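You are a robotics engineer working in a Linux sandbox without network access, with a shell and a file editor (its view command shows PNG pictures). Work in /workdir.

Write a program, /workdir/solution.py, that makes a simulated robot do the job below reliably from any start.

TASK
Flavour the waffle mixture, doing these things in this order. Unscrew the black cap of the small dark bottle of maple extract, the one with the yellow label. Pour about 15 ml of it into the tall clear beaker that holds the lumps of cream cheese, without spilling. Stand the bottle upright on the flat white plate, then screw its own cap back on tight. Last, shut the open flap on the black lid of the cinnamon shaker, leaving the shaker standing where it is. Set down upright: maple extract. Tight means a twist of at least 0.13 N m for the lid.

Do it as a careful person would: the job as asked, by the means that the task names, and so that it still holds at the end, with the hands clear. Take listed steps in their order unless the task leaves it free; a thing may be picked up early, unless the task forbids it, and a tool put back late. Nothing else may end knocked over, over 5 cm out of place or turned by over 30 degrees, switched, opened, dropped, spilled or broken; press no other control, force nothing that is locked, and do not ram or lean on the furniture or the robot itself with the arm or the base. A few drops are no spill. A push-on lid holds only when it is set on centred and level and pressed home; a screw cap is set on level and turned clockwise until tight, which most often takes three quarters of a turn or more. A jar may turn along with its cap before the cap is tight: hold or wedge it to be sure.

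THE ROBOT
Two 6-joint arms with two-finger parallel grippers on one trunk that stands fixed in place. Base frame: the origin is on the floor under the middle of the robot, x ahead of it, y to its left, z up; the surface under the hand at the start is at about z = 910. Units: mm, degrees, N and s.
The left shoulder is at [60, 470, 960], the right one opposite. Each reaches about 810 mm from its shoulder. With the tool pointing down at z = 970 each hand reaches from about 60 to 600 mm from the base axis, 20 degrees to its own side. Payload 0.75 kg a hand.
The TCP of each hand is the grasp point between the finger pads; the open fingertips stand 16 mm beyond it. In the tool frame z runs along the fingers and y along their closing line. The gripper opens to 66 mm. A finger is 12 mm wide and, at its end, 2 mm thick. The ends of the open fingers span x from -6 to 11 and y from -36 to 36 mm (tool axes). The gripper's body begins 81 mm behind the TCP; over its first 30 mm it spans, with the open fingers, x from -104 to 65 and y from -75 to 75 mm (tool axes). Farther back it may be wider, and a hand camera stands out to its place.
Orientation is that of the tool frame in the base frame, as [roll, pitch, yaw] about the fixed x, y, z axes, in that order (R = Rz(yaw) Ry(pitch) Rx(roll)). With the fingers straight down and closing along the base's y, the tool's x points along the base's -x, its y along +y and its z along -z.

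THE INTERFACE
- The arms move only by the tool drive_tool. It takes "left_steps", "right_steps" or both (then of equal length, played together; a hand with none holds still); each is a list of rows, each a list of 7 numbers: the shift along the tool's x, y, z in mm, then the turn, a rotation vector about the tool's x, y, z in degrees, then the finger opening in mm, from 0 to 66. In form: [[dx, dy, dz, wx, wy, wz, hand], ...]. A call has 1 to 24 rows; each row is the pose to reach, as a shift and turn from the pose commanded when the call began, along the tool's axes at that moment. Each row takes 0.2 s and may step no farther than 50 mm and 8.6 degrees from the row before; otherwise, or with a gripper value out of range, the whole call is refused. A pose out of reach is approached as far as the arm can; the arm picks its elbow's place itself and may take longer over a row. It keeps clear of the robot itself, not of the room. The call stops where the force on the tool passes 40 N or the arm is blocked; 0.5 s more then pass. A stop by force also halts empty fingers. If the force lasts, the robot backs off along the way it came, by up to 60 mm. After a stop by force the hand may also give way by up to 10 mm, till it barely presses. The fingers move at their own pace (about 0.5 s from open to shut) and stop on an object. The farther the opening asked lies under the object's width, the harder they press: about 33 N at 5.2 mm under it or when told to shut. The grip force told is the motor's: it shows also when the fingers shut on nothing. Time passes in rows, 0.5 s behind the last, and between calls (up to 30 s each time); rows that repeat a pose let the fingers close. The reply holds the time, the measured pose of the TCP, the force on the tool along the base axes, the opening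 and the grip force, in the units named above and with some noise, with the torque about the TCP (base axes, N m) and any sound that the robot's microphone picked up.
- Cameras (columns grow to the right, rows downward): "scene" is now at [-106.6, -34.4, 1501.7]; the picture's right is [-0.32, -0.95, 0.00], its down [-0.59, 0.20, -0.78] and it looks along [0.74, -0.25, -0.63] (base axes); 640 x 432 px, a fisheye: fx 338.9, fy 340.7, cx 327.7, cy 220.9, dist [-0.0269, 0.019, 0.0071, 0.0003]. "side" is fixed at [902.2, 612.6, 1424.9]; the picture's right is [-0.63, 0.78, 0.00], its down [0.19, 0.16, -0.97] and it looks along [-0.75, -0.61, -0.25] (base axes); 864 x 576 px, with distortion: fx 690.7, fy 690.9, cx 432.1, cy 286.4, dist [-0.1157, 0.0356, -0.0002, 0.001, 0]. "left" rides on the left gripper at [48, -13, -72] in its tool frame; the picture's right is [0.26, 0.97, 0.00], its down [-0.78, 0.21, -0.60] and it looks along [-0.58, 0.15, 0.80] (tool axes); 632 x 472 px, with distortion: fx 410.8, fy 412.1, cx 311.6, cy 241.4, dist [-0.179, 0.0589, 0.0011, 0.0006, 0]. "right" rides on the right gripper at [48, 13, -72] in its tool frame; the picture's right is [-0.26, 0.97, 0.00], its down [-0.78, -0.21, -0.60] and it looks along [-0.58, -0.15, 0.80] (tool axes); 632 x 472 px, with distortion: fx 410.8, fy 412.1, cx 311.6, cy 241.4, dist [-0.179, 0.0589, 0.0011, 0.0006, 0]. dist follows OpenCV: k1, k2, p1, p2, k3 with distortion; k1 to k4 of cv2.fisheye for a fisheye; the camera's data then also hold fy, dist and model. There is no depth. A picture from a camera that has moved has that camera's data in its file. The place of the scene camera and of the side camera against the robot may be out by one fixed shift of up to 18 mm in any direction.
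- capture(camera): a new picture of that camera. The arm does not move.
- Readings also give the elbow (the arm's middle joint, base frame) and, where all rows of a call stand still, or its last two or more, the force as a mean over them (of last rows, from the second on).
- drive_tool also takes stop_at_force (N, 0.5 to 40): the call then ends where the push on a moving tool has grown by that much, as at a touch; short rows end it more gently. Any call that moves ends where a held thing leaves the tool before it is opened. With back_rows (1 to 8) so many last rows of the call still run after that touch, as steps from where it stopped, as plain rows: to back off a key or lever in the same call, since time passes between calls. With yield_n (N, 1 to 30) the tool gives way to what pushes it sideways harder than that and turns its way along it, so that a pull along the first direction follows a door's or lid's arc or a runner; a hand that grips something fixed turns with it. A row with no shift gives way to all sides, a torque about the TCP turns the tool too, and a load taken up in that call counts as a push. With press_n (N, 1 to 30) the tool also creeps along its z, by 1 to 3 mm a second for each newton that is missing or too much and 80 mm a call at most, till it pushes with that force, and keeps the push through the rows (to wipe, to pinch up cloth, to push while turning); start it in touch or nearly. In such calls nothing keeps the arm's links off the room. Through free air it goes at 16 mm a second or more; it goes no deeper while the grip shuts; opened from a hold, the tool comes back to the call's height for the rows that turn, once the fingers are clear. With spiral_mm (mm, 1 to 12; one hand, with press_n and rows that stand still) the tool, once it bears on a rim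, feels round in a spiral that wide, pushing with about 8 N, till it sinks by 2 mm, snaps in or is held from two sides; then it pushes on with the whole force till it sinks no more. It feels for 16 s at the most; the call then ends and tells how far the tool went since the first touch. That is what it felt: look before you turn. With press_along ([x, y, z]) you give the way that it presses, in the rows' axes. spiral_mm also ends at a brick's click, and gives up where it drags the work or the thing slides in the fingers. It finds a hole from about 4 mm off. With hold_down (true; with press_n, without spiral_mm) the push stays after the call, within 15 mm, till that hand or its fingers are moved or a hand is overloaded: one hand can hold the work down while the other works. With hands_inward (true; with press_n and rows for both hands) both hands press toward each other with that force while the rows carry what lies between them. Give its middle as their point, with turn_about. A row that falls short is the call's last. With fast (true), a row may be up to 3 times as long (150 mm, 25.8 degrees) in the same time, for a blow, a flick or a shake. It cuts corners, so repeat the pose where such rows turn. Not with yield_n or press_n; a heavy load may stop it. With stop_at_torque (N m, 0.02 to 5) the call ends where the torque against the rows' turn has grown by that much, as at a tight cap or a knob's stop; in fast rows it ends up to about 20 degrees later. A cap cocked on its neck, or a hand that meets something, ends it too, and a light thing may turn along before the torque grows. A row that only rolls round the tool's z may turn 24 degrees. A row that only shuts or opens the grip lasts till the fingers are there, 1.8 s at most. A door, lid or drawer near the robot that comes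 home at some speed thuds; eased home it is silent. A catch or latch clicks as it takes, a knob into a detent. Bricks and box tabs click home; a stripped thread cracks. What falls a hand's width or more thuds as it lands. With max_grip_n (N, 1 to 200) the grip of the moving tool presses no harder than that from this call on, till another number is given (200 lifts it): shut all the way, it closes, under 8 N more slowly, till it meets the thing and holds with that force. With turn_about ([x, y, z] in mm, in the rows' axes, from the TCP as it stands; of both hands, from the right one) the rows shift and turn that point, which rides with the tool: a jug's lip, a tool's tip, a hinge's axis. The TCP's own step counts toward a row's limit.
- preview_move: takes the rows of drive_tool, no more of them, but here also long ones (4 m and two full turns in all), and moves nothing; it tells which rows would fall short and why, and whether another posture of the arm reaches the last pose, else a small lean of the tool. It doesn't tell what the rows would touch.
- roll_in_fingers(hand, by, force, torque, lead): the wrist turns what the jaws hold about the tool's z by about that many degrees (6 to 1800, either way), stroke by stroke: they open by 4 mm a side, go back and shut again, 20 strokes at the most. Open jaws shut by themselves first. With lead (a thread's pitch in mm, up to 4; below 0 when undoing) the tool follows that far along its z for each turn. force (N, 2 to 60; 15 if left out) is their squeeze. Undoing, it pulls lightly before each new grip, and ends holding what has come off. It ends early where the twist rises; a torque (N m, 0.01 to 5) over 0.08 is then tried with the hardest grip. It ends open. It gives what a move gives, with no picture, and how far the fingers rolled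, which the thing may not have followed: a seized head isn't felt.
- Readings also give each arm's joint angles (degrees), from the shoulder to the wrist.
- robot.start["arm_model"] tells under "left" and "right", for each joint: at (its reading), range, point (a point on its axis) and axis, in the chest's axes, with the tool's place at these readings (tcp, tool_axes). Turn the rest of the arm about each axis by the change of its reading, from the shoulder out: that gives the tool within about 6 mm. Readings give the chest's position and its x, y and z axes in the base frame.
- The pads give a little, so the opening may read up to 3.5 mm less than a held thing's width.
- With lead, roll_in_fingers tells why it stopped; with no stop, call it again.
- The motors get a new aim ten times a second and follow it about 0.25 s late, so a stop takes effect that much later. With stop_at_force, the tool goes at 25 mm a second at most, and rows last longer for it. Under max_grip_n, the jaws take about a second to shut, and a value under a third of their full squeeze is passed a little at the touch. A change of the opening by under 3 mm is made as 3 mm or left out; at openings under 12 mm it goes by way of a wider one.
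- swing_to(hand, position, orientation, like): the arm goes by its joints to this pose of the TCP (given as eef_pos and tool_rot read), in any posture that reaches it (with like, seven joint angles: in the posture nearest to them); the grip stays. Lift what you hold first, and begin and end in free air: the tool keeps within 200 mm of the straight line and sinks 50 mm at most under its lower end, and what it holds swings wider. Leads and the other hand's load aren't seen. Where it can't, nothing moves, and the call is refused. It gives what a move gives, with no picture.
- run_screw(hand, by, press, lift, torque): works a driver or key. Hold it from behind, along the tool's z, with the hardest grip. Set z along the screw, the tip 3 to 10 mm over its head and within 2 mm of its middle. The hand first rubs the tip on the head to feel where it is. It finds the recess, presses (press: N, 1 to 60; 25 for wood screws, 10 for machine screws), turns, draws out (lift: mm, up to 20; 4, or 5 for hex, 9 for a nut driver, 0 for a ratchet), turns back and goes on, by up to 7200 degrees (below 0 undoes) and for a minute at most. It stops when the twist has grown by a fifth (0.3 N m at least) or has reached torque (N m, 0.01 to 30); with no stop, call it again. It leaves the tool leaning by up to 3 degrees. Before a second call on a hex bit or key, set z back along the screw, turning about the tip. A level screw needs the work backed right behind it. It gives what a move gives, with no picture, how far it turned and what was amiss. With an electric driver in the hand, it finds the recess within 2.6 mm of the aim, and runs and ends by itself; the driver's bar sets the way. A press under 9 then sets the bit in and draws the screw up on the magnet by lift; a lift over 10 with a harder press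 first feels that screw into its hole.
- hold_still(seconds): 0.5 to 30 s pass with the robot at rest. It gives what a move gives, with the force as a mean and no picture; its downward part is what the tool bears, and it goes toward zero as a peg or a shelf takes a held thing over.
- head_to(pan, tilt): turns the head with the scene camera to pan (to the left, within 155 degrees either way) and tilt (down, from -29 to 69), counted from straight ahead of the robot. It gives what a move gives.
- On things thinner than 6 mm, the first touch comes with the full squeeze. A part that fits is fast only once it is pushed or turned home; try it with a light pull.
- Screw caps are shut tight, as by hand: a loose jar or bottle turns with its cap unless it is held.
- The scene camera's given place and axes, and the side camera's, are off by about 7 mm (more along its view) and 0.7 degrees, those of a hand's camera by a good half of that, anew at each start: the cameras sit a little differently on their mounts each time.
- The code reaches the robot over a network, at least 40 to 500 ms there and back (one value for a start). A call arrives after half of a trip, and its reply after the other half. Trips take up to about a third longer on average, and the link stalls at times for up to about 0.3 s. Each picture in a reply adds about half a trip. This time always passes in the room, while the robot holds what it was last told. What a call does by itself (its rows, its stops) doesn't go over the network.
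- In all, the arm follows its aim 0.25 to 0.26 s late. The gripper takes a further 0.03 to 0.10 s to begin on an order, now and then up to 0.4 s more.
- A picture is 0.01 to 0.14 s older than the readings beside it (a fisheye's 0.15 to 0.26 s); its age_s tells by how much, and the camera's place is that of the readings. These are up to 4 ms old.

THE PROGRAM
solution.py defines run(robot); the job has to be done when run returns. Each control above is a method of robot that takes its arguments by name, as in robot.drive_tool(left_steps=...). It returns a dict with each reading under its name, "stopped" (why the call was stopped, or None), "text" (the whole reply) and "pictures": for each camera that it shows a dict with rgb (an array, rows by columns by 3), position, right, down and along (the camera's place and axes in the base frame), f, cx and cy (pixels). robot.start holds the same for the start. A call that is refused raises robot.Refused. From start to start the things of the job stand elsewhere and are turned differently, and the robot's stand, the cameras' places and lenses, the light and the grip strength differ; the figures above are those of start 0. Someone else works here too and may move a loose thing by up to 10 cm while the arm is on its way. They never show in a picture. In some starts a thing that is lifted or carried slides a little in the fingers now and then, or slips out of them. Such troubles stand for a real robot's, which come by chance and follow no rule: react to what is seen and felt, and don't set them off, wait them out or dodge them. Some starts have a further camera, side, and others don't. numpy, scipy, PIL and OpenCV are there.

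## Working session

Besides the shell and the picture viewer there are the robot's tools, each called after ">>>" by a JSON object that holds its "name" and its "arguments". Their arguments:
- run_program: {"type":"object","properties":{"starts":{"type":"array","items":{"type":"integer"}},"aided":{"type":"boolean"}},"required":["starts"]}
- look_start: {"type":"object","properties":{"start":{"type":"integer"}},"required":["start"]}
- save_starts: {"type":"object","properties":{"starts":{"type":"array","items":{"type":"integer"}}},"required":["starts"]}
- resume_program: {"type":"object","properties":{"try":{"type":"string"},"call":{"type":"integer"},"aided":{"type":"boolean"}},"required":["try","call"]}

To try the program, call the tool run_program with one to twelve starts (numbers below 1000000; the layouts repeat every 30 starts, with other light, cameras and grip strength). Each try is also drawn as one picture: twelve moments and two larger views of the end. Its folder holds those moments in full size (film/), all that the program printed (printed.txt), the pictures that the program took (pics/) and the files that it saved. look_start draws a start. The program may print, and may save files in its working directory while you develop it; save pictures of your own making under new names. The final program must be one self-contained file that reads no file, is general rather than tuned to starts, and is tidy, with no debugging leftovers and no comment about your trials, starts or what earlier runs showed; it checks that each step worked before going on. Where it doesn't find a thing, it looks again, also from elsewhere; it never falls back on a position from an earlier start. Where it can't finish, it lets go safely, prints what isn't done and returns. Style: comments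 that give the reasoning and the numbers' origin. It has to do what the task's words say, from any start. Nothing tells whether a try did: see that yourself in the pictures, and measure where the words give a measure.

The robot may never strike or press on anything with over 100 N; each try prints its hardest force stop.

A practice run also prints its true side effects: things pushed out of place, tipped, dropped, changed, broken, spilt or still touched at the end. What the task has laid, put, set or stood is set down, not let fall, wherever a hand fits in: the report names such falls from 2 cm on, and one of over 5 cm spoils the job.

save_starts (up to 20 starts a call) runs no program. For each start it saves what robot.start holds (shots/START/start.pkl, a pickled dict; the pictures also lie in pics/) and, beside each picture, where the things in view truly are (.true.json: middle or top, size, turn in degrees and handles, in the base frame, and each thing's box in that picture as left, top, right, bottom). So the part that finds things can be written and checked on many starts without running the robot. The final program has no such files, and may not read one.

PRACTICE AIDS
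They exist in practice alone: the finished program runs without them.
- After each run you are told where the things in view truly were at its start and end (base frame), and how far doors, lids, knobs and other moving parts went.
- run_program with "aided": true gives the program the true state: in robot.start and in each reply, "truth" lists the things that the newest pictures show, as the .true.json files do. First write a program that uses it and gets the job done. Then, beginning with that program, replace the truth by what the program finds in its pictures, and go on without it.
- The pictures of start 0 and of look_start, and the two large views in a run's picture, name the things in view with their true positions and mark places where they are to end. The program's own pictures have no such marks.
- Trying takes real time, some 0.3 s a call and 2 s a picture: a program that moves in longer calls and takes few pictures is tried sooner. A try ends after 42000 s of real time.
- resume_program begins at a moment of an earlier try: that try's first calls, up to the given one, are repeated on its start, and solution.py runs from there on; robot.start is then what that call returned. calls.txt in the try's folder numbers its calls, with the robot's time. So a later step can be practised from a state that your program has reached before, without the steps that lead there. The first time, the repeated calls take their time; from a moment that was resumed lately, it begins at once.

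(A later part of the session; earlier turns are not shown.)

```bash
cd /workdir && cat src/c_arm.py
```

```text
# -------------------------------------------------------------------------------------- arms

JOINTS = [0, 1, 3, 4, 5, 6]  # of the seven readings, the third is a joint that these arms lack
OPEN = 66.0
# Spheres (x, y, z, radius) in tool axes round the given gripper body, its camera and the wrist.
HAND = [(0, -52, -101, 25), (0, 52, -101, 25), (0, 0, -105, 30), (-42, 0, -108, 30),
        (-76, 0, -108, 32), (50, 0, -92, 30), (0, 0, -145, 45), (0, 0, -195, 45)]


class Link:
    """The robot, with its newest readings kept at hand."""

    def __init__(self, robot):
        self.robot, self.last, self.heard = robot, robot.start, set()

    def call(self, name, **arguments):
        reply = getattr(self.robot, name)(**arguments)
        if "clock" in reply:
            self.last = reply
        for line in reply["text"].splitlines():
            if line.startswith("heard"):
                self.heard.update(sound for sound in ("click", "thud") if sound in line)
        return reply

    def look(self, camera):
        return View(self.call("capture", camera=camera)["pictures"][camera])


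class Arm:
    """One arm. It is commanded in its joints, through rows that follow the joints' path, so that
    the wrist's roll and the elbow never take a surprising way round."""

    def __init__(self, link, side):
        self.link, self.side = link, side
        model = link.robot.start["arm_model"][side]
        chest = np.array(link.last["chest position"], float)
        chest_axes = np.array(link.last["chest axes"], float)
        self.zero = np.array(model["at"], float)[JOINTS]
        self.limits = np.array(model["range"], float)[JOINTS]
        self.pivots = chest + np.array(model["point"], float)[JOINTS] @ chest_axes
        self.hinges = unit(np.array(model["axis"], float)[JOINTS] @ chest_axes)
        self.tool = (chest + np.array(model["tcp"], float) @ chest_axes,
                     Rotation.from_matrix((np.array(model["tool_axes"], float) @ chest_axes).T).as_matrix())
        self.shoulder = self.pivots[1]
        self.askew = np.zeros(6)  # how far each joint truly stands beyond its reading
        self.order = self.joints  # the joint angles last commanded
        # By how much the order has to lead each joint as its angle falls (row 0) or grows
        # (row 1). Only the shoulder, lifting the arm, sticks by much; the rest is learnt.
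        self.lead = np.array([[-0.2, -1.5, -0.3, 0, -0.2, 0], [0.2, 0, 0, 0, 0, 0]])
        self.opening = OPEN  # as last commanded
        camera = View(link.robot.start["pictures"][side])
        self.eye, self.eye_axes = (camera.eye - self.tcp) @ self.axes, camera.axes @ self.axes
        self.eye_trust = 0.5
        self.load = []  # spheres like HAND, round what the fingers hold

    def read(self, name):
        return self.link.last[f"{self.side}_{name}"]

    @property
    def joints(self):
        """The joint readings, sharpened by the tool's reading, which is the steadier."""
        axes = Rotation.from_euler("xyz", self.read("tool_rot"), degrees=True).as_matrix()
        rough = np.array(self.read("joint angles"))[JOINTS]
        return self.solve(np.array(self.read("eef_pos")), axes, rough, 4, 10)[0] + self.askew

    @property
    def tcp(self):
        return self.forward(self.joints)[0]

    @property
    def axes(self):
        return self.forward(self.joints)[1]

    @property
    def gap(self):
        return self.read("finger_gap")

    def azimuth(self, point):
        return bearing(point - self.shoulder)

    def look(self):
        """The camera is up to 10 mm off its given place. The open fingers, which it has in view,
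        tell by how much, as soon as they stand out against something pale."""
        view, tcp, axes = self.link.look(self.side), self.tcp, self.axes
        view.eye, view.axes = tcp + axes @ self.eye, self.eye_axes @ axes.T
        if self.gap > OPEN - 2 and self.eye_trust < 0.93:
            offset, score = view.finger_offset(tcp, axes, self.gap)
            if score > self.eye_trust:
                self.eye, self.eye_trust = self.eye - offset, score
                view.eye = tcp + axes @ self.eye
        view.hide_fingers(tcp, axes, self.gap)
        return view

    def in_hand(self, thing):
        return Found((thing.foot - self.tcp) @ self.axes, thing.axis @ self.axes, thing.score)

    def in_room(self, thing):
        return Found(self.tcp + self.axes @ thing.foot, self.axes @ thing.axis, thing.score)

    def plumb(self, standing):
        """What stands on the counter is upright, so its seeming lean is the wrist's unread one.
        Takes that into account from now on, and gives the thing's place anew."""
        seen, hinges = self.in_hand(standing), self.forward(self.joints)[3]
        change = np.zeros(6)
        change[3:5] = np.linalg.lstsq(hinges[3:5, :2].T, vector(between(standing.axis, UP))[:2], rcond=0.3)[0]
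        self.askew, self.order = self.askew + change, self.order + change
        return self.in_room(seen)

    def forward(self, joints):
        """The tool's place and axes, and each joint's pivot and hinge, for one posture or many."""
        steps = matrix((self.hinges * (joints - self.zero)[..., None]).reshape(-1, 3))
        steps = np.moveaxis(steps.reshape(joints.shape + (3, 3)), -3, 0)
        turn, shift, pivots, hinges = np.eye(3), 0.0, [], []
        for pivot, hinge, step in zip(self.pivots, self.hinges, steps):
            shift = shift + turn @ pivot
            turn = turn @ step
            pivots.append(shift + 0 * turn[..., 0])
            hinges.append(turn @ hinge)
            shift = shift - turn @ pivot
        return turn @ self.tool[0] + shift, turn @ self.tool[1], np.stack(pivots, -2), np.stack(hinges, -2)

    def solve(self, tcp, axes, joints, rounds=40, damping=4, lever=200, free=1):
        """Damped least squares from the given joints, of which only the free ones move.
        A radian of the tool's turn counts as lever mm; 200 is the hand's length."""
        for _ in range(rounds):
            place, turn, pivots, hinges = self.forward(joints)
            error = np.r_[tcp - place, lever * np.radians(vector(axes @ turn.T))]
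            if norm(error) < 0.02:
                break
            slopes = np.vstack([np.cross(hinges, place - pivots).T, lever * hinges.T]) * free
            step = np.degrees(slopes.T @ np.linalg.solve(slopes @ slopes.T + damping ** 2 * np.eye(6), error))
            joints = joints + step / max(1, np.abs(step).max() / 20)
        return joints, norm(error)

    def posture(self, tcp, axes, near=None):
        """Elbow-up joint angles for a pose, with the wrist nearest to near's; None if out of reach."""
        near = self.order if near is None else near
        wrist = tcp - 200 * axes[:, 2]
        turn = self.zero[0] + self.hinges[0, 2] * self.azimuth(wrist)
        joints, error = self.solve(tcp, axes, np.array([turn, 0, 95, 0, near[4], near[5]]))
        if abs(joints[5]) > 174:
            joints[5] -= math.copysign(360, joints[5])
        # The elbow is straight at 11 degrees; near that the arm cannot correct its sag.
        usable = (np.all((joints > self.limits[:, 0] + 1) & (joints < self.limits[:, 1] - 1))
                  and joints[2] > 24 and abs(joints[3]) < 80)
        return joints if error < 0.5 and usable else None

    def needed(self, tcp, axes, near=None):
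        joints = self.posture(tcp, axes, near)
        if joints is None:
            raise Trouble(f"the {self.side} hand cannot reach {np.round(tcp).tolist()}")
        return joints

    def clearance(self, joints, obstacles):
        """Least distance of forearm, hand and load from upright cylinders (x, y, radius, top)."""
        tcp, axes, pivots, _ = self.forward(np.atleast_2d(joints))
        fingers = [(2, side * (self.gap / 2 + 0.8 * radius - 4), z, radius) for side in (-1, 1)
                   for z, radius in ((8, 10), (-14, 14), (-40, 18), (-66, 22))]
        local = np.array(fingers + HAND + self.load, float)
        forearm = [pivots[:, [4]] + share * (pivots[:, [2]] - pivots[:, [4]]) for share in (0.2, 0.4, 0.6)]
        centres = np.concatenate([tcp[:, None] + local[:, :3] @ axes.transpose(0, 2, 1), *forearm], 1)
        obstacles = np.array(obstacles, float)
        aside = np.linalg.norm(centres[..., None, :2] - obstacles[:, :2], axis=-1) - obstacles[:, 2]
        above = centres[..., None, 2] - obstacles[:, 3]
        distance = np.where((aside > 0) & (above > 0), np.hypot(aside, above), np.maximum(aside, above))
        return (distance.min(-1) - np.r_[local[:, 3], 45, 45, 45]).min(-1)

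    def drive(self, *waypoints, speed=150.0, turn=40.0, rest=0, **options):
        """Command a path through joint waypoints; speed in mm/s, turn in degrees/s."""
        path = [self.order]
        for goal in waypoints:
            places, turns = self.forward(np.linspace(path[-1], goal, 9))[:2]
            seconds = 8 * max(np.linalg.norm(np.diff(places, axis=0), axis=1).max() / speed,
                              np.linalg.norm(vector(turns[:-1].transpose(0, 2, 1) @ turns[1:]), axis=1).max() / turn)
            path += list(np.linspace(path[-1], goal, max(1, math.ceil(seconds / 0.2)) + 1)[1:])
        path = np.array(path[1:] + [path[-1]] * rest)
        for first in range(0, len(path), 24):
            tcp, axes = self.forward(self.order - self.askew)[:2]
            places, turns = self.forward(path[first:first + 24] - self.askew)[:2]
            rows = np.column_stack([(places - tcp) @ axes, vector(axes.T @ turns), np.full(len(places), self.opening)])
            reply = self.link.call("drive_tool", **{f"{self.side}_steps": rows.tolist()}, **options)
            self.order = path[first:first + 24][-1]
            if self.fell_short(reply):
                return False
        return True

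    def fell_short(self, reply):
        if not reply["stopped"] and "out of reach" not in reply["text"]:
            return False
        self.order = self.joints
        if "left the tool" in reply["text"]:
            raise Slipped(f"the {self.side} hand has lost what it held")
        return True

    def move(self, *waypoints, **how):
        """Drive through free air, with the order leading each joint by what its friction needs."""
        now = self.joints
        change = waypoints[-1] - (now, *waypoints)[-2]
        way, moving = ((change > 0).astype(int), np.arange(6)), np.abs(change) > 0.02
        lead = np.where(moving, self.lead[way], self.order - now)
        if not self.drive(*(joints + lead for joints in waypoints), **how):
            raise Trouble(f"the {self.side} arm was stopped on its way")
        self.lead[way] += moving * np.clip(self.order - self.joints - self.lead[way], -0.6, 0.6)

    def swing(self, joints):
        """For moves that straighten the wrist on the way, where rows would stall."""
        tcp, axes = self.forward(joints - self.askew)[:2]
        reply = self.link.call("swing_to", hand=self.side, position=tcp.tolist(),
                               orientation=Rotation.from_matrix(axes).as_euler("xyz", degrees=True).tolist(),
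                               like=np.insert(joints - self.askew, 2, 0).tolist())
        self.order = np.array(joints)
        if self.fell_short(reply):
            raise Trouble(f"the {self.side} arm was stopped on its way")

    def go(self, tcp, axes, within=4.0, **how):
        """Along a straight line to a pose nearby, and on to within so many mm of it."""
        start, joints, goal = self.tcp, self.joints, self.needed(tcp, axes)
        shares = np.linspace(0, 1, 2 + int(norm(tcp - start) / 60))[1:]
        on_way = joints + shares[:, None] * (goal - joints)
        self.move(*(self.solve(start + share * (tcp - start), self.forward(guess)[1], guess)[0]
                    for share, guess in zip(shares, on_way)), **how)
        self.trim(tcp, axes, within)

    def trim(self, tcp, axes, within):
        """The shoulder sticks too much for small steps, so these are left to the other joints and
        the last millimetres to the wrist, at the cost of a slight lean."""
        for _ in range(5):
            miss = tcp - self.tcp
            if norm(miss[:2]) < within and abs(miss[2]) < max(within, 2):
                break
            if norm(miss) > 5:
                self.move(self.solve(tcp, axes, self.joints)[0])
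            else:
                arm = norm(miss[:2]) > 2.5 or abs(miss[2]) > max(within, 2)
                self.move(self.solve(tcp, axes, self.joints, 3, lever=40, free=[arm, 0, arm, 1, 1, 1])[0])

    def travel(self, goal, obstacles, speed=150.0):
        """To a posture, 35 mm clear of everything where the two ends leave that much: the places
        of things and the hand's own are each good to about 15 mm."""
        start = self.joints

        def judge(vias):
            points = np.array([start, *vias, goal])
            path = np.concatenate([np.linspace(a, b, 16) for a, b in zip(points, points[1:])])
            clear = self.clearance(path, obstacles)
            strides = np.linalg.norm(np.diff(self.forward(path)[0], axis=0), axis=1)
            lawful = np.all((vias > self.limits[:, 0] + 1) & (vias < self.limits[:, 1] - 1) & (vias[:, [2]] > 24))
            return strides @ (1 + np.maximum(35 - clear[1:], 0) ** 2 / 20) if lawful else np.inf, clear

        vias = np.linspace(start, goal, 4)[1:3]
        cost, clear = judge(vias)
        enough = min(35, clear[0], clear[-1])
        direct = clear.min() > enough - 1
        random = np.random.default_rng(0)
        for spread in [] if direct else np.geomspace(25, 2, 300):
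            # The wrist undoes what shoulder and elbow add to the pitch, so a load stays upright.
            a, b, c = random.normal(0, spread, (3, 2)) * (random.random(2) < 0.7)
            other = vias + np.column_stack([a, b, c, 0 * a, -b - c, 0 * a])
            if (verdict := judge(other))[0] < cost:
                vias, (cost, clear) = other, verdict
        if clear.min() < min(15, enough - 5):
            raise Trouble(f"the {self.side} hand finds no clear way")
        route = [goal] if direct else [*vias, goal]
        if all(start[4] * joints[4] > 0 for joints in route):
            self.move(*route, speed=speed)
        else:
            for joints in route:
                self.swing(joints)

    def shift(self, offset, roll=0.0, **how):
        """Change the order as it stands, with no regard to friction: for moves in contact."""
        tcp, axes = self.forward(self.order)[:2]
        return self.drive(self.solve(tcp + offset, axes, self.order)[0] + self.rolled(roll), **how)

    def rolled(self, angle):
        """The change of the joints that rolls the tool about its z."""
        return np.r_[np.zeros(5), angle * np.sign(self.hinges[5] @ self.tool[1][:, 2])]

    def roll_to(self, joint_angle):
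        self.drive(np.r_[self.order[:5], joint_angle], turn=110)

    def shoulder_step(self):
        """The change of the shoulder alone that lowers the hand by 1 mm. It moves on a slight arc,
        but without the sideways scatter of the other joints' friction."""
        return np.array([0, math.degrees(1 / norm(flat(self.tcp - self.shoulder))), 0, 0, 0, 0])

    def on_arc(self, joints, height):
        """The pose, so much higher, from which the shoulder alone brings the hand to a posture."""
        return self.forward(joints - height * self.shoulder_step())[:2]

    def descend(self, tcp, axes, within, **how):
        """Like go, but true in height too, where trimming up and down overshoots by 4 mm."""
        self.go(*self.on_arc(self.needed(tcp, axes), 5), within, **how)
        self.sink_to(tcp[2] - 0.5)

    def sink_to(self, height):
        for _ in range(8):
            if self.tcp[2] < height + 1.5:
                break
            self.drive(self.order + min(self.tcp[2] - height, 6) * self.shoulder_step())

    def lower(self, most, by_shoulder=False):
        """Go on downward till something bears the hand, which then falls behind its order.
        5 mm behind are about 6 N, and more than a free joint's scatter."""
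        tcp, axes = self.forward(self.order)[:2]
        step = self.shoulder_step() if by_shoulder else self.solve(tcp - UP, axes, self.order)[0] - self.order
        height, ordered, sunk = self.tcp[2], 0, 0
        for count in range(int(most / 3) + 8):
            stuck = sunk < 1 and count < 5  # up to 15 mm of order go into breaking the shoulder free
            self.drive(self.order + 3 * step)
            sunk = height - self.tcp[2]
            ordered = sunk if stuck else ordered + 3
            if ordered - sunk > 5:
                self.drive(self.order - (ordered - sunk - 2) * step)
                return True
            if sunk > most:
                break
        return False

    def bear_down(self, force, roll=0.0):
        """One step toward pushing straight down with this force. Ordering a lower place would also
        push sideways, so each joint is wound up by its own share. They take about 4 N m to the
        degree; counting 6 keeps the steps from overshooting."""
        tcp, _, pivots, hinges = self.forward(self.joints)
        levers = np.cross(hinges, tcp - pivots) @ -UP / 1000
        missing = np.clip(force - self.read("force")[2], -12, 9)
        return self.drive(self.order + missing * levers / 6 + self.rolled(roll))

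    def set_fingers(self, opening):
        self.opening = opening
        self.drive(self.order, rest=2)
        if opening:
            self.load = []

    def holds(self, width):
        """The pads give, so the reading is up to 3.5 mm short; the rest is for a slanted grip."""
        return width - 6 < self.gap < width + 2

    def check_hold(self, width):
        if not self.holds(width):
            raise Slipped(f"the {self.side} hand has lost what it held")
```

```bash
cd /workdir && cat src/d_job.py
```

```text
# --------------------------------------------------------------------------------------- job

# Each thing with the least score that it has in the scene camera's pictures.
THINGS = {"bottle": (CAPPED, 0.35), "beaker": (BEAKER, 0.35), "plate": (PLATE, 0.45), "shaker": (SHAKER, 0.45)}
HEAD = (-8.0, 47.0)  # pan and tilt that take in all that the arms can reach
CAP_WIDTH = 23.0
# The right TCP over the bottle's foot: to hold the cap as deep as the shoulder lets the fingertips
# go, and to carry the bottle by its body, where it can slide by 25 mm and still be held.
TOP_GRIP, CARRY_GRIP = 90.0, 45.0
BODY_GRIP = 22.0  # the same for the left hand, whose body then stays under the right one's
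# The bottle's foot where the hands meet: between the shoulders and short of the counter, where
# nothing can be in the way.
STATION = np.array([110.0, -40.0, 995.0])
CARRY = 1000.0  # the height at which its foot clears what lies on the counter
# What lies about on the counter, as one vast cylinder: its side is the nearest that the edge comes.
CLUTTER = (9200.0, 0.0, 9000.0, COUNTER + 55)
WOUND, UNWOUND = 165.0, -165.0  # the right wrist's roll at either end of a stroke
CROSSED = 90.0  # and the roll, either way, at which the hands' fingers pass between each other
WRIST_DOWN, WRIST_UP = np.array([0, 0, 0, 0, 45, 0]), np.array([0, 0, 0, 0, -45, 0])
# The left TCP from the rim's middle while it pours. The mouth, 69 mm from the TCP, and the bottle's
# shoulder, which might drip, are then over the opening, and the bottle stays 8 mm off the spout.
POUR_SIDE, POUR_HEIGHT, HOVER = 80.0, 42.0, 75.0
CAP_GRIP = 19.0  # TCP over the counter to pick the cap up, which leaves 3 mm under the fingertips
PRESS = 32.0  # as hard as the stop at 40 N allows, with the joints' friction in the reading
FINGERTIP = np.array([1.0, 0.0, 16.0])
READY_ROLL = 35.0  # with the hand's pitch a tilt of 45 degrees; a full bottle runs from about 65


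class Job:
    def __init__(self, robot):
        self.link = Link(robot)
        self.left, self.right = Arm(self.link, "left"), Arm(self.link, "right")
        self.home = {arm: arm.order for arm in (self.left, self.right)}
        self.seen = {}  # where the scene camera last saw each thing's foot
        self.bias = np.zeros(3)  # from there to where the right hand finds it
        self.spot = None  # a bare place on the counter
        self.hanging = self.held = None  # the load of the right and of the left hand, in its tool's axes
        self.cap = self.stood = None  # where the cap and the open bottle were set down
        self.cap_error = 0.0  # by how much the camera misjudges the cap's depth in the fingers
        self.station = None  # both arms' joints as the cap came off

    # ---- finding things

    def place(self, name):
        return self.seen[name] + self.bias

    def sight(self, view, name):
        shape, least = THINGS[name]

        def allowed(feet):
            """Within the arms' reach; this leaves out the white bowl and the bottles by the wall."""
            by_right_hand = np.linalg.norm((feet - self.right.shoulder)[:, :2], axis=1) < 640
            ahead = np.linalg.norm(feet[:, :2], axis=1) < 760
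            return (feet[:, 0] > 200) & (by_right_hand | (ahead & (name != "plate")))

        found = view.find(shape, [450, -180, COUNTER], 680, lean=0.5, rise=0, allowed=allowed)
        if found.score > least:
            self.seen[name] = at_height(found.foot, COUNTER)
        return found.score > least

    def survey(self, *needed):
        """Look for all things; for those needed, again with the head turned if they don't show."""
        view = self.link.look("scene")
        missing = [name for name in THINGS if not self.sight(view, name) and name in needed]
        for pan, tilt in ((0, 0), (20, 5), (-20, -8)) if missing else ():
            self.link.call("head_to", pan=HEAD[0] + pan, tilt=HEAD[1] + tilt)
            self.link.call("hold_still", seconds=0.5)
            other = self.link.look("scene")
            missing = [name for name in missing if not self.sight(other, name)]
        if missing:
            raise Trouble(f"cannot find the {missing[0]}")
        return view

    def tall_things(self):
        return [(*self.place("beaker")[:2], BEAKER_RADIUS, COUNTER + BEAKER_HEIGHT),
                (*self.place("shaker")[:2], SHAKER_RADIUS, COUNTER + SHAKER_HEIGHT + FLAP_LENGTH)]

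    def travel(self, arm, tcp, axes, near=None, also=(), **how):
        arm.travel(arm.needed(tcp, axes, near), [CLUTTER, *self.tall_things(), *also], **how)

    def go_home(self, arm, also=()):
        arm.travel(self.home[arm], [CLUTTER, *self.tall_things(), *also])

    def bare_spot(self, view):
        """The place in easy reach of the right hand with the most plain, pale counter round it.
        The spot chosen before stays while it has room for the open fingers."""
        x, y = np.meshgrid(np.arange(150, 700, 4.0), np.arange(-850, -50, 4.0))
        grid = np.stack([x, y, np.full_like(x, COUNTER)], -1)
        light = np.nan_to_num(view.at(view.light, grid - self.bias))
        plain = (light > 0.5) & (cv2.morphologyEx(light, cv2.MORPH_GRADIENT, np.ones((3, 3))) < 0.07)
        room = 4 * cv2.distanceTransform(np.pad(plain, 1).astype(np.uint8), cv2.DIST_L2, 5)[1:-1, 1:-1]
        # The rolling gripper sweeps 128 mm; it has to miss the beaker and a bottle on the plate.
        for name, berth in (("plate", 130), ("beaker", 170), ("shaker", 140)):
            room = np.minimum(room, np.linalg.norm(grid - self.place(name), axis=-1) - berth)
        if self.spot is None or room.flat[np.argmin(np.linalg.norm(grid - self.spot, axis=-1))] < 35:
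            reach = np.linalg.norm((grid - self.right.shoulder)[..., :2], axis=-1)
            remote = np.abs(reach - 380) + 0.3 * np.linalg.norm(grid - self.place("plate"), axis=-1)
            worth = np.where((reach > 320) & (reach < 485), np.minimum(room, 80) - 0.05 * remote, 0)
            if worth.max() < 20:
                raise Trouble("no bare place on the counter")
            self.spot = grid.reshape(-1, 3)[np.argmax(worth)]
        return self.spot

    # ---- the bottle in the right hand

    def down(self, point, roll=0.0):
        return aim(self.right.azimuth(point), 90, roll)

    def grasp_poses(self, foot, way):
        """For a way (pitch, swerve, roll, grip): the tool's axes, and two places to look from, on
        the camera's side, the grasp, and the lift, which draws in from the end of the reach. The
        middle of the pads, 8 mm beyond the TCP, meets the same height at any pitch."""
        pitch, swerve, roll, grip = way
        axes, inward = aim(self.right.azimuth(foot) + swerve, pitch, roll), flat(self.right.shoulder - foot)
        grasp = foot + UP * (grip - 8) - 8 * axes[:, 2]
        lifted = grasp + UP * (CARRY - COUNTER) + unit(inward) * np.clip(norm(inward) - 470, 0, 30)
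        return axes, [grasp + axes @ [30, 0, -95], grasp + axes @ [10, 0, -45], grasp, lifted]

    def choose_grasp(self, foot, before):
        """Straight down and by the body if it can be; else pitched, turned or by the cap, as little
        as reach and room ask. Each drawback counts as so many mm of room."""
        arm, options = self.right, []
        # Set down any flatter than this, the body grip would straighten the wrist.
        ways = [(pitch, swerve, 0, grip) for grip, flattest in ((CARRY_GRIP, 50), (TOP_GRIP, 40))
                for pitch in (75, 62, flattest) for swerve in range(-60, 61, 15)]
        for way in [(90, 0, roll, grip) for grip in (CARRY_GRIP, TOP_GRIP) for roll in range(-135, 136, 45)] + ways:
            pitch, swerve, roll, grip = way
            worth = 4 * (way == before) - (90 - pitch) / 5 - abs(swerve) / 15 - abs(roll) / 45 - 15 * (grip == TOP_GRIP)
            if options and worth + 35 < max(options)[0]:
                continue
            axes, places = self.grasp_poses(foot, way)
            postures = [arm.posture(tcp, axes, self.home[arm]) for tcp in places]
            if all(joints is not None and joints[2] > 36 and joints[4] > 15 for joints in postures):
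                room = arm.clearance(np.array(postures), self.tall_things()).min()
                options.append((worth + min(room, 35), room, way))
        _, room, way = max(options, default=(0, 0, None))
        if room < 5:
            raise Trouble("no room or reach to take the bottle")
        return way

    def close_in(self):
        """Bring the open fingers round the bottle, looking before each step. Gives the bottle and
        the way to take it, or None if it is lost."""
        arm, foot = self.right, self.place("bottle")
        way = self.choose_grasp(foot, None)
        for _ in range(5):
            axes, places = self.grasp_poses(foot, way)
            self.travel(arm, places[0], axes, self.home[arm], [(*foot[:2], BOTTLE_RADIUS, COUNTER + CAPPED_HEIGHT)])
            before = self.seen["bottle"], foot, way
            in_sight = self.sight(self.link.look("scene"), "bottle")
            if norm(self.seen["bottle"] - before[0]) > 15:
                foot = self.place("bottle")
                way = self.choose_grasp(foot, way)
                continue
            found = arm.look().find(CAPPED, foot, 50, rise=20)
            if found.score < 0.15:
                return None
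            found = arm.plumb(found)
            foot = at_height(found.foot, COUNTER)
            # Unless the bottle was moved unseen, the cameras' difference holds for all things.
            if in_sight or norm(foot - self.seen["bottle"]) < 40:
                self.bias = foot - self.seen["bottle"]
            way = self.choose_grasp(foot, way)
            if norm(foot - before[1]) < 15 and way == before[2]:
                break
        else:
            return None
        for step, within in ((1, 3), (2, 1.5), (2, 1.5)):
            axes, places = self.grasp_poses(found.foot, way)
            if norm(places[step] - arm.tcp) < 2.5:
                break
            arm.go(places[step], axes, within, speed=80)
            found = arm.look().find(CAPPED, found.foot, 12)
            if found.score < 0.15:
                return None
            found = arm.plumb(found)
        if norm(flat(found.foot - self.place("bottle"))) < 20:
            self.bias = flat(found.foot - self.seen["bottle"])
        return found, way

    def see_bottle(self, shape, bottle, standing):
        """The bottle between the open right fingers, within 20 mm of where it is thought to be."""
        for _ in range(2):
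            found = self.right.look().find(shape, bottle.foot, 20, bottle.axis, lean=5, rise=18)
            if found.score > 0.2:
                return self.right.plumb(found) if standing else found
        raise Trouble("the bottle is not between the right hand's fingers")

    def centre_on(self, shape, bottle, grip, standing=False):
        """Bring the TCP onto the bottle's axis, so far over its foot, and the tool in line with it."""
        arm = self.right
        for moves_left in (3, 2, 1, 0):
            bottle = self.see_bottle(shape, bottle, standing)
            seen = arm.in_hand(bottle)
            miss = seen.point(grip)
            if not moves_left or (norm(miss[:2]) < 1.7 and abs(miss[2]) < 2.5 and norm(seen.axis[:2]) < 0.035):
                return bottle
            arm.descend(bottle.point(grip), between(arm.axes[:, 2], -bottle.axis) @ arm.axes, within=1.2, speed=40)

    def pick_bottle(self):
        """Gives the way that the bottle was taken, or None if it is not safely in the fingers."""
        arm = self.right
        self.survey("bottle")
        if not (choice := self.close_in()):
            return None
        found, way = choice
        axes, (_, _, grasp, lifted) = self.grasp_poses(found.foot, way)
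        width = CAP_WIDTH if way[3] == TOP_GRIP else 2 * BOTTLE_RADIUS
        arm.set_fingers(0)
        arm.check_hold(width)
        self.hang(found)
        arm.go(arm.tcp + 20 * UP + 5 * unit(flat(found.foot - self.place("beaker"))), axes, within=10, speed=50)
        arm.go(lifted, axes, within=10, speed=80)
        if arm.holds(width) and self.look_at_load() < 6:
            return way
        if arm.gap > CAP_WIDTH / 2:  # it hangs too low to be carried, so it goes back
            arm.go(grasp + 65 * UP, axes, speed=80)
            arm.lower(80)
        return None

    def look_at_load(self):
        """Notes how the bottle hangs in the right hand now, and tells how far it has slid."""
        believed = self.right.in_room(self.hanging)
        seen = self.right.look().find(LABELLED, believed.point(-10), 10, believed.axis, lean=4, rise=20)
        if seen.score < 0.3:
            return 0.0
        self.hang(seen)
        return (believed.foot - seen.foot) @ believed.axis

    def start_over(self):
        """Open the right hand and take it out of the scene camera's way."""
        arm = self.right
        arm.set_fingers(OPEN)
        if (low := COUNTER + CAPPED_HEIGHT + 40 - arm.tcp[2]) > 0:
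            self.withdraw(np.clip(low, 45, 90))
        self.go_home(arm)

    def hang(self, bottle):
        self.hanging = self.right.in_hand(bottle)
        self.right.load = [(*self.hanging.point(height), 24) for height in (18, 48)]

    def hang_cap(self, below):
        self.hanging, self.right.load = Found(below * UP, -UP, 1.0), [(0, 0, 8, 14)]

    def set_down(self, spot, look_again):
        """Stand what the right hand holds on a spot, which look_again() tells anew from above it."""
        arm = self.right

        def pose(height):
            axes = self.down(spot) @ between(self.hanging.axis, -UP)
            return spot + UP * height - axes @ self.hanging.foot, axes

        for _ in range(4):
            height = next((h for h in range(90, 40, -10) if arm.posture(*pose(h)) is not None), 40)
            self.travel(arm, *pose(height), speed=120)
            spot, before = look_again(), spot
            if norm(spot - before) < 30:
                break
        else:
            raise Trouble("the place to set down on keeps changing")
        # The hand is truly up to 12 mm lower than it reads, and the load may have slid down.
        arm.go(*pose(28), speed=80)
        if not arm.lower(48):
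            raise Trouble("found no ground to set down on")
        stood = arm.in_room(self.hanging).foot
        arm.set_fingers(OPEN)
        return stood

    def set_aside(self):
        return self.set_down(self.spot, lambda: self.bare_spot(self.survey()))

    def withdraw(self, distance):
        self.right.go(self.right.tcp - distance * self.right.axes[:, 2], self.right.axes, within=10, speed=80)

    def fetch_bottle(self):
        """The left hand can take the bottle only if the right one holds its body from straight
        above. A bottle that allows no such grip is first moved to a better place."""
        self.link.call("head_to", pan=HEAD[0], tilt=HEAD[1])
        self.link.call("hold_still", seconds=0.5)
        self.bare_spot(self.survey(*THINGS))
        for _ in range(10):
            try:
                way = self.pick_bottle()
                if not way:
                    self.start_over()
                elif way[0] < 90 or way[3] != CARRY_GRIP:
                    self.set_aside()
                    self.withdraw(95)
                else:
                    self.travel(self.right, STATION + CARRY_GRIP * UP, self.down(STATION, CROSSED), speed=120)
                    return self.look_at_load()
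            except Slipped:
                self.start_over()
        raise Trouble("cannot get hold of the bottle")

    # ---- two hands at the station

    def hand_to_left(self):
        left, right = self.left, self.right
        bottle = right.in_room(self.hanging)
        axes = aim(left.azimuth(STATION), 0)
        # The wrist bends up for a level hand so near the shoulder. The arm turns first, folded.
        ready = left.needed(bottle.point(BODY_GRIP) - 100 * axes[:, 2], axes, WRIST_UP)
        left.travel(np.r_[ready[0], self.home[left][1:]], [CLUTTER, *self.tall_things()])
        left.swing(ready)
        for back, reach in ((50, 35), (0, 12), (0, 8)):
            bottle = left.look().find(LABELLED, bottle.foot, reach, bottle.axis, lean=4, rise=reach)
            if bottle.score < 0.2:
                raise Trouble("the left hand cannot see the bottle")
            level = between(UP, bottle.axis) @ axes
            left.go(bottle.point(BODY_GRIP) - back * level[:, 2], level, within=4 if back else 2, speed=80)
        left.set_fingers(0)
        if not left.holds(2 * BOTTLE_RADIUS):
            raise Trouble("the left hand has missed the bottle")
        self.held = Found(np.array([BODY_GRIP, 0, 0]), np.array([-1.0, 0, 0]), 1.0)
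        left.load = [(-height, 0, 0, 22) for height in (-4, 23, 50)]

    def unscrew(self):
        left, right = self.left, self.right
        bottle = right.in_room(self.hanging)
        right.set_fingers(OPEN)
        right.go(bottle.point(TOP_GRIP + 8), right.axes, speed=80)
        right.roll_to(WOUND)
        self.centre_on(CAPPED, bottle, TOP_GRIP)  # a grip off the roll's axis would wrench the bottle
        right.set_fingers(0)
        for _ in range(4):
            right.shift(2 * UP, UNWOUND - right.order[5], turn=50)
            self.station = {arm: arm.joints for arm in (left, right)}
            # A cap that is off lets the hands part; one still on its thread takes the bottle along.
            apart, order = right.tcp[2] - left.tcp[2], right.order
            right.go(right.tcp + 22 * UP, right.axes, within=30, speed=30)
            if right.tcp[2] - left.tcp[2] > apart + 13 and right.holds(CAP_WIDTH):
                self.hang_cap(16)
                return left.check_hold(2 * BOTTLE_RADIUS)
            right.drive(order, speed=30)
            right.set_fingers(CAP_WIDTH + 15)
            right.roll_to(WOUND)
            right.set_fingers(0)
        raise Trouble("the cap does not come off")

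    def park_cap(self):
        self.right.go(self.right.tcp + 30 * UP, self.right.axes, within=10)
        self.cap = at_height(self.set_aside(), COUNTER)
        self.withdraw(90)

    def open_bottle(self):
        self.fetch_bottle()
        self.hand_to_left()
        self.unscrew()
        self.park_cap()
```

```bash
cd /workdir && cat src/e_pour.py src/f_cap.py src/g_flap.py src/h_run.py
```

```text
    # ---- pouring

    def pour_pose(self, rim, height):
        """The left hand beside a rim, where rolling it tips the bottle's mouth over the opening."""
        left = self.left
        azimuth = left.azimuth(rim + POUR_SIDE * heading(left.azimuth(rim) + 90))
        beside = rim + POUR_SIDE * heading(azimuth + 90) - 6 * heading(azimuth)
        for pitch in (30, 25, 20):  # steeper keeps the gripper's body higher; flatter reaches farther
            if left.posture(beside + UP * HOVER + 30 * heading(azimuth), aim(azimuth, pitch), WRIST_DOWN) is not None:
                break
        return beside + UP * height, aim(azimuth, pitch)

    def line_up(self):
        """Bring the bottle over the rim. Each arm is up to 20 mm wrong about its own place, so the
        right hand's camera measures from bottle to beaker in one picture. Gives that camera's close
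        view of the beaker's floor with the beaker, or None if the beaker is not where it was."""
        left, right = self.left, self.right
        self.survey("beaker")
        foot = self.place("beaker")
        tcp, axes = self.pour_pose(foot + UP * BEAKER_HEIGHT, HOVER)
        self.travel(left, tcp, axes, WRIST_DOWN, speed=120)
        axes = axes @ matrix(UP * READY_ROLL)
        left.go(tcp, axes, within=10)
        self.survey()
        if norm(self.place("beaker") - foot) > 20:
            return None
        azimuth = right.azimuth(foot)
        # The camera sits to one side, so this much aside it has the beaker between the fingers.
        aside = 1.6 * right.eye[1] * heading(azimuth + 90)
        self.travel(right, at_height(foot - 200 * heading(azimuth) + aside, 1075), aim(azimuth, 48), self.home[right])
        for reach in (50, 15, 15, 15, 15, 15, 15):
            view, believed = right.look(), left.in_room(self.held)
            beaker = view.find(BEAKER, foot, reach, lean=2, rise=20)
            bottle = view.find(LABELLED, believed.foot, 45, believed.axis, lean=5, rise=30)
            if beaker.score < 0.4 or bottle.score < 0.25:
                return None
            foot = beaker.foot
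            miss = self.pour_pose(beaker.point(BEAKER_HEIGHT), POUR_HEIGHT)[0] - bottle.point(BODY_GRIP)
            if norm(flat(miss)) < 6 and abs(miss[2]) < 4:
                break
            left.go(left.tcp + (flat(miss) if norm(flat(miss)) > 15 else miss), axes, within=2.5, speed=60)
        else:
            return None
        right.go(at_height(foot - 155 * heading(azimuth) + aside, COUNTER + 65), aim(azimuth, 52), within=8)
        self.link.call("hold_still", seconds=1)  # later pictures are compared with this one
        view = right.look()
        beaker = view.find(BEAKER, foot, 15, lean=2, rise=15)
        return (view, beaker) if beaker.score > 0.4 and norm(flat(beaker.foot - foot)) < 12 else None

    def tilt(self):
        return math.degrees(math.acos(self.left.in_room(self.held).axis[2]))

    def tip(self, degrees):
        if not self.left.drive(self.left.order + self.left.rolled(degrees), turn=20, rest=2):
            raise Trouble("the left hand was stopped while it poured")

    def dose(self, view, beaker):
        """Tip the bottle bit by bit while the extract gathers under the cheese. How full the bottle
        is only decides when it begins to run. 15 ml stand 4 mm deep, too little to read against the
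        cheese; but the pool closes over the floor, 66 mm wide, at about 13 ml, and a step gives 2."""
        wall = np.array([ring(34, height, range(-65, 66)) for height in np.arange(10, 34, 0.25)])
        wall = beaker.foot + wall @ view.frame(beaker.foot, beaker.axis)
        empty = view.at(view.light, wall)
        in_sight = np.isfinite(empty).all(0)
        if in_sight.mean() < 0.5:
            raise Trouble("cannot see the beaker's floor")

        def dark_band():
            """All along the front wall, how many mm have turned dark."""
            now = self.right.look()
            return 0.25 * (now.at(now.light, wall) < 0.55 * empty).sum(0)[in_sight]

        self.tip(20)
        while (band := dark_band()).mean() < 0.3:
            if self.tilt() > 110:
                raise Trouble("nothing has reached the beaker")
            self.tip(3)
        onset = self.tilt()
        # The floor closes 6 to 9 degrees after the first drops; 12 would be 20 ml at the least.
        while np.percentile(band, 10) < 3 and self.tilt() < onset + 11:
            self.tip(2 if self.tilt() < onset + 3 and band.mean() < 2 else 1.2)
            band = dark_band()
        self.tip(1.2)
        return dark_band

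    def pour(self):
        left, right = self.left, self.right
        left.go(left.tcp + 110 * UP, left.axes, within=10, speed=100)
        for _ in range(4):
            if sight := self.line_up():
                break
            left.go(at_height(left.tcp, COUNTER + BEAKER_HEIGHT + HOVER), left.axes, within=10, speed=60)
            self.go_home(right)
        else:
            raise Trouble("cannot line the bottle up with the beaker")
        ready = left.order
        try:
            dark_band = self.dose(*sight)
            self.link.call("hold_still", seconds=0.5)
        finally:
            left.drive(ready)
            left.go(left.tcp + UP * (HOVER - POUR_HEIGHT), left.axes @ matrix(UP * -READY_ROLL), within=10, speed=60)
        if np.percentile(dark_band(), 25) < 3:
            raise Trouble("too little has reached the beaker")

    # ---- back to the right hand and onto the plate

    def hand_back(self):
        """Both arms return to the postures in which the cap came off, where the right hand has the
        neck between its open fingers and sees what is left to correct."""
        left, right = self.left, self.right
        self.go_home(right)
        tcp, axes = left.forward(self.station[left])[:2]
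        self.travel(left, tcp + 110 * UP, axes, WRIST_UP, speed=120)
        left.go(tcp, axes, speed=80)
        left.check_hold(2 * BOTTLE_RADIUS)
        neck, down = right.forward(self.station[right])[:2]
        bottle = Found(neck - (TOP_GRIP + 4) * UP, UP, 1.0)  # the cap had risen by 4 mm
        self.travel(right, neck + 65 * UP, down, self.station[right], [(*neck[:2], 40, neck[2])])
        right.go(neck + 10 * UP, down, speed=60)
        for _ in range(3):
            bottle = self.centre_on(UNCAPPED, bottle, BOTTLE_HEIGHT + 6)
            right.roll_to(-CROSSED)
            right.go(bottle.point(CARRY_GRIP), right.axes, within=2, speed=50)
            right.set_fingers(0)
            if right.holds(2 * BOTTLE_RADIUS):
                self.hang(bottle)
                self.release_left()
                return self.look_at_load()
            right.set_fingers(OPEN)
            self.withdraw(BOTTLE_HEIGHT + 12 - CARRY_GRIP)
            right.roll_to(UNWOUND)
        raise Trouble("the right hand cannot take the bottle back")

    def release_left(self):
        left = self.left
        left.set_fingers(OPEN)
        left.go(left.tcp - 100 * left.axes[:, 2], left.axes, within=10, speed=80)
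        left.swing(np.r_[left.joints[0], self.home[left][1:]])
        self.go_home(left)

    def plate_spot(self, foot):
        """The plate's middle; if that is at the end of the hand's reach, a nearer part of its floor."""
        inward = flat(self.right.shoulder - foot)
        return at_height(foot + unit(inward) * np.clip(norm(inward) - 490, 0, 25), COUNTER + PLATE_FLOOR)

    def look_at_plate(self):
        self.survey("plate")
        foot = self.place("plate")
        if norm(flat(foot - self.right.tcp)) < 60:
            rim = self.right.look().find(PLATE_RIM, foot, 30, lean=1, rise=10)
            foot = rim.foot if rim.score > 0.35 else foot
        return self.plate_spot(foot)

    def stand_on_plate(self):
        self.hand_back()
        stood = self.set_down(self.plate_spot(self.place("plate")), self.look_at_plate)
        # With empty fingers the whole bottle shows: its height, and by its lean the wrist's own.
        self.right.go(stood + UP * (BOTTLE_HEIGHT + 12), self.right.axes, speed=80)
        self.right.roll_to(UNWOUND)
        self.stood = self.centre_on(UNCAPPED, Found(stood, UP, 1.0), BOTTLE_HEIGHT + 6, standing=True).foot
        self.withdraw(45)

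    # ---- the cap goes back on

    def seek(self, name, shape, near, height, roll, **doubt):
        """Find a thing from above with the right hand's camera, all round if it has been moved."""
        arm = self.right
        for reach, turn in ((25, roll), (130, 0), (130, 120), (130, -120)):
            axes = self.down(near, turn)
            rise = next((h for h in range(60, 0, -10) if reach > 25
                         and arm.posture(near + UP * (height + h), axes) is not None), 0)
            self.travel(arm, near + UP * (height + rise), axes, also=self.bottle_in_way(), speed=120)
            found = arm.look().find(shape, near, reach, **doubt)
            if found.score > 0.2:
                return found
        raise Trouble(f"cannot find the {name} again")

    def bottle_in_way(self):
        return [(*self.stood[:2], BOTTLE_RADIUS, self.stood[2] + CAPPED_HEIGHT)]

    def cap_depth(self):
        """How far the held cap's rim seems to be beyond the TCP. The line of sight to its top is
        surer than the distance, so it is cut with the tool's axis."""
        arm = self.right
        cap = arm.in_room(self.hanging)
        cap = arm.in_hand(arm.look().find(CAP_TOP, cap.foot - 4 * UP, 3, cap.axis, lean=2, rise=10))
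        if cap.score < 0.25:
            return self.hanging.foot[2] + self.cap_error
        sight = cap.point(CAP_HEIGHT) - arm.eye
        return arm.eye[2] - sight[2] * (arm.eye[:2] @ sight[:2]) / (sight[:2] @ sight[:2]) + CAP_HEIGHT

    def pick_cap(self):
        """Two grips, a quarter turn apart, slide the cap onto the axis that the wrist rolls about."""
        arm = self.right
        for _ in range(4):
            cap = self.seek("cap", CAP, self.cap, 90, 0, lean=2, rise=12)
            self.cap = at_height(cap.foot, self.cap[2])
            if norm(flat(cap.foot - arm.tcp)) > 25:
                continue
            axes = self.down(cap.foot)
            arm.go(cap.foot + 45 * UP, axes, within=2, speed=80)
            cap = arm.look().find(CAP, cap.foot, 10, lean=1, rise=6)
            if cap.score < 0.3:
                continue
            arm.descend(cap.foot + UP * CAP_GRIP, axes, within=1.5, speed=40)
            arm.set_fingers(0)
            if arm.holds(CAP_WIDTH):
                arm.set_fingers(CAP_WIDTH + 10)
                arm.roll_to(arm.order[5] - 90)
                arm.set_fingers(0)
            if arm.holds(CAP_WIDTH):
                self.hang_cap(arm.tcp[2] - cap.foot[2])
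                self.cap_error = self.cap_depth() - self.hanging.foot[2]
                with contextlib.suppress(Slipped):
                    arm.go(arm.tcp + 20 * UP, arm.axes, within=10, speed=50)
                    arm.go(arm.tcp + 50 * UP, arm.axes, within=10, speed=80)
                    return arm.check_hold(CAP_WIDTH)
            arm.set_fingers(OPEN)
        raise Trouble("cannot pick the cap up")

    def find_mouth(self):
        """With the cap hovering over it, and the wrist rolled as it will be to set the cap on, since
        the hand sags toward its heavy side. The cap hides the neck, so the bottle's height and lean
        are taken as known. Also notes whether the cap has slid in the fingers."""
        arm, height = self.right, BOTTLE_HEIGHT + CAP_HEIGHT + 25
        for _ in range(5):
            bottle = self.seek("bottle", UNCAPPED, self.stood, height, UNWOUND, lean=0.1, rise=0.2)
            self.stood = at_height(bottle.foot, self.stood[2])
            if norm(flat(bottle.foot - arm.tcp)) < 6:
                break
        arm.check_hold(CAP_WIDTH)
        self.hang_cap(self.cap_depth() - self.cap_error)
        return self.stood + BOTTLE_HEIGHT * UP

    def set_cap_on(self):
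        """The cap has little over a millimetre of play. Where it lands on the lip, it is lifted and
        tried beside; it is on when it has sunk over the neck, which it does by 12 mm."""
        arm = self.right
        # A honeycomb of places from the middle outward, and farther along the camera's line of sight.
        nudges = np.array(sorted(([1.9 * (i + j / 2), 1.65 * j, 0] for i in range(-3, 4) for j in range(-2, 3)),
                                 key=lambda nudge: math.hypot(0.7 * nudge[0], nudge[1])))
        for count in (7, 15, 15, 15):
            mouth = self.find_mouth()
            axes, depth = self.down(mouth, UNWOUND), self.hanging.foot[2]
            for nudge in nudges[:count] @ axes.T:
                landing = arm.needed(mouth + nudge + depth * UP, axes)
                arm.go(*arm.on_arc(landing, 16), within=3, speed=40)
                arm.sink_to(mouth[2] + depth + 6)
                over = max(arm.tcp[2] - depth - mouth[2], 4)
                arm.trim(*arm.on_arc(landing, over), 0.6)
                arm.lower(over + 16, by_shoulder=True)
                if mouth[2] + depth - arm.tcp[2] > 6:
                    return arm.set_fingers(OPEN)
            arm.go(*arm.on_arc(landing, 25), within=5, speed=40)
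        raise Trouble("the cap does not go onto the neck")

    def screw_stroke(self, force):
        """Turn clockwise while pressing down, then let go. Tells whether the twist was 0.15 N m or
        more over 160 degrees; a cap that still runs on its thread takes 0.05 at most."""
        arm = self.right
        resting, twists, tight = arm.order, [], False
        for _ in range(4):
            arm.bear_down(force)
        while arm.order[5] < WOUND - 1 and not tight:
            if arm.bear_down(force, min(40, WOUND - arm.order[5])):
                twists.append(arm.read("wrist_torque")[2])
            tight = len(twists) > 3 and np.mean(twists[-4:]) > 0.15
        arm.drive(np.r_[resting[:5], arm.joints[5]], speed=40)
        arm.set_fingers(OPEN)
        return tight

    def screw_tight(self):
        """The left hand seldom reaches the plate. Pressed onto it with 30 N, the bottle slips only
        at about 0.2 N m, so a cap that takes it along is tight. The first stroke is a light one."""
        arm = self.right
        for force in (12, PRESS, PRESS, PRESS, PRESS):
            arm.roll_to(UNWOUND)
            self.stood = self.centre_on(CAPPED, Found(self.stood, UP, 1.0), TOP_GRIP, standing=True).foot
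            arm.set_fingers(0)
            if self.screw_stroke(force) and force == PRESS:
                return
        raise Trouble("the cap does not tighten")

    def cap_bottle(self):
        self.pick_cap()
        self.set_cap_on()
        self.screw_tight()
        self.withdraw(45)
        self.see_bottle(CAPPED, Found(self.stood, UP, 1.0), standing=True)
        self.go_home(self.right, self.bottle_in_way())

    # ---- the shaker

    def look_at_lid(self):
        """The lid's middle, the way to its open half, and the tool's axes. Pitched, and rolled to
        have its camera on top, the hand looks straight down and reaches farthest."""
        arm = self.left
        for _ in range(4):
            self.survey("shaker")
            lid = self.place("shaker") + UP * SHAKER_HEIGHT
            azimuth = arm.azimuth(lid)
            axes = next((axes for axes in (aim(azimuth, pitch, -165) for pitch in (55, 45))
                         if arm.posture(lid + 90 * UP + 50 * heading(azimuth), axes) is not None), aim(azimuth, 35, -165))
            for height, reach in ((90, 60), (55, 15)):
                self.travel(arm, lid + height * UP - axes @ FINGERTIP, axes, self.home[arm])
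                view = arm.look()
                found = view.find(LID, lid, reach, lean=2, rise=reach / 3 + 5)
                lid = found.foot
                if found.score < 0.3:
                    break
            else:
                # The open half is a brown sieve; the rest is black.
                angles = np.arange(0, 360, 10)
                r, g, _ = view.at(view.rgb, lid + np.array([ring(radius, -2, angles) for radius in range(10, 25, 2)])).T
                brown = np.nan_to_num(r - g).mean(1) @ [heading(angle) for angle in angles]
                return lid, unit(brown), axes
            self.go_home(arm)
        raise Trouble("the left hand cannot see the shaker")

    def shut_flap(self):
        """The flap is hinged across the lid's middle. The shut fingers come down behind it, fold it
        over and press near its edge, which is still over the shaker's foot, till it clicks."""
        arm = self.left
        for edge in (19, 22, 16):
            lid, forward, axes = self.look_at_lid()
            arm.set_fingers(0)
            for ahead, height in ((-25, 50), (-25, 24), (edge, 22)):
                arm.go(lid + ahead * forward + UP * height - axes @ FINGERTIP, axes, within=2.5, speed=50)
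            self.link.heard.clear()
            arm.lower(32)
            for force in (10, 18, 26, 32, 36, 40, 44):
                if "click" in self.link.heard or not arm.bear_down(force):
                    break
            arm.go(lid + edge * forward + UP * 60 - axes @ FINGERTIP, axes, within=10, speed=60)
            arm.set_fingers(OPEN)
            if "click" in self.link.heard:
                return self.go_home(arm)
        raise Trouble("the flap does not click shut")

    # ---- giving up

    def let_go(self):
        """Set down on the bare spot whatever is held, and take both hands clear."""
        left, right = self.left, self.right
        if left.joints[4] < 0 and self.station is None:  # at the station, with the cap still on
            right.set_fingers(0)
            self.release_left()
        for last_load in (False, True):
            if right.load and right.gap > CAP_WIDTH / 2:
                self.set_aside()
            self.start_over()
            if last_load or not left.load or left.gap < CAP_WIDTH / 2:
                break
            self.hand_back()
        self.go_home(left)


def run(robot):
    job = Job(robot)
    steps = [("unscrew the cap", job.open_bottle), ("pour 15 ml into the beaker", job.pour),
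             ("stand the bottle on the plate", job.stand_on_plate), ("screw the cap on tight", job.cap_bottle),
             ("shut the shaker's flap", job.shut_flap)]
    for number, (name, step) in enumerate(steps):
        try:
            step()
        except (Trouble, robot.Refused) as trouble:
            print(f"Not done: {name}: {trouble}.")
            if step == job.pour:  # the bottle is best put away and shut all the same
                continue
            for name, _ in steps[number + 1:]:
                print(f"Not done: {name}.")
            try:
                job.let_go()
            except (Trouble, robot.Refused) as trouble:
                print(f"The hands stay as they are, rather than drop anything: {trouble}.")
            return
```

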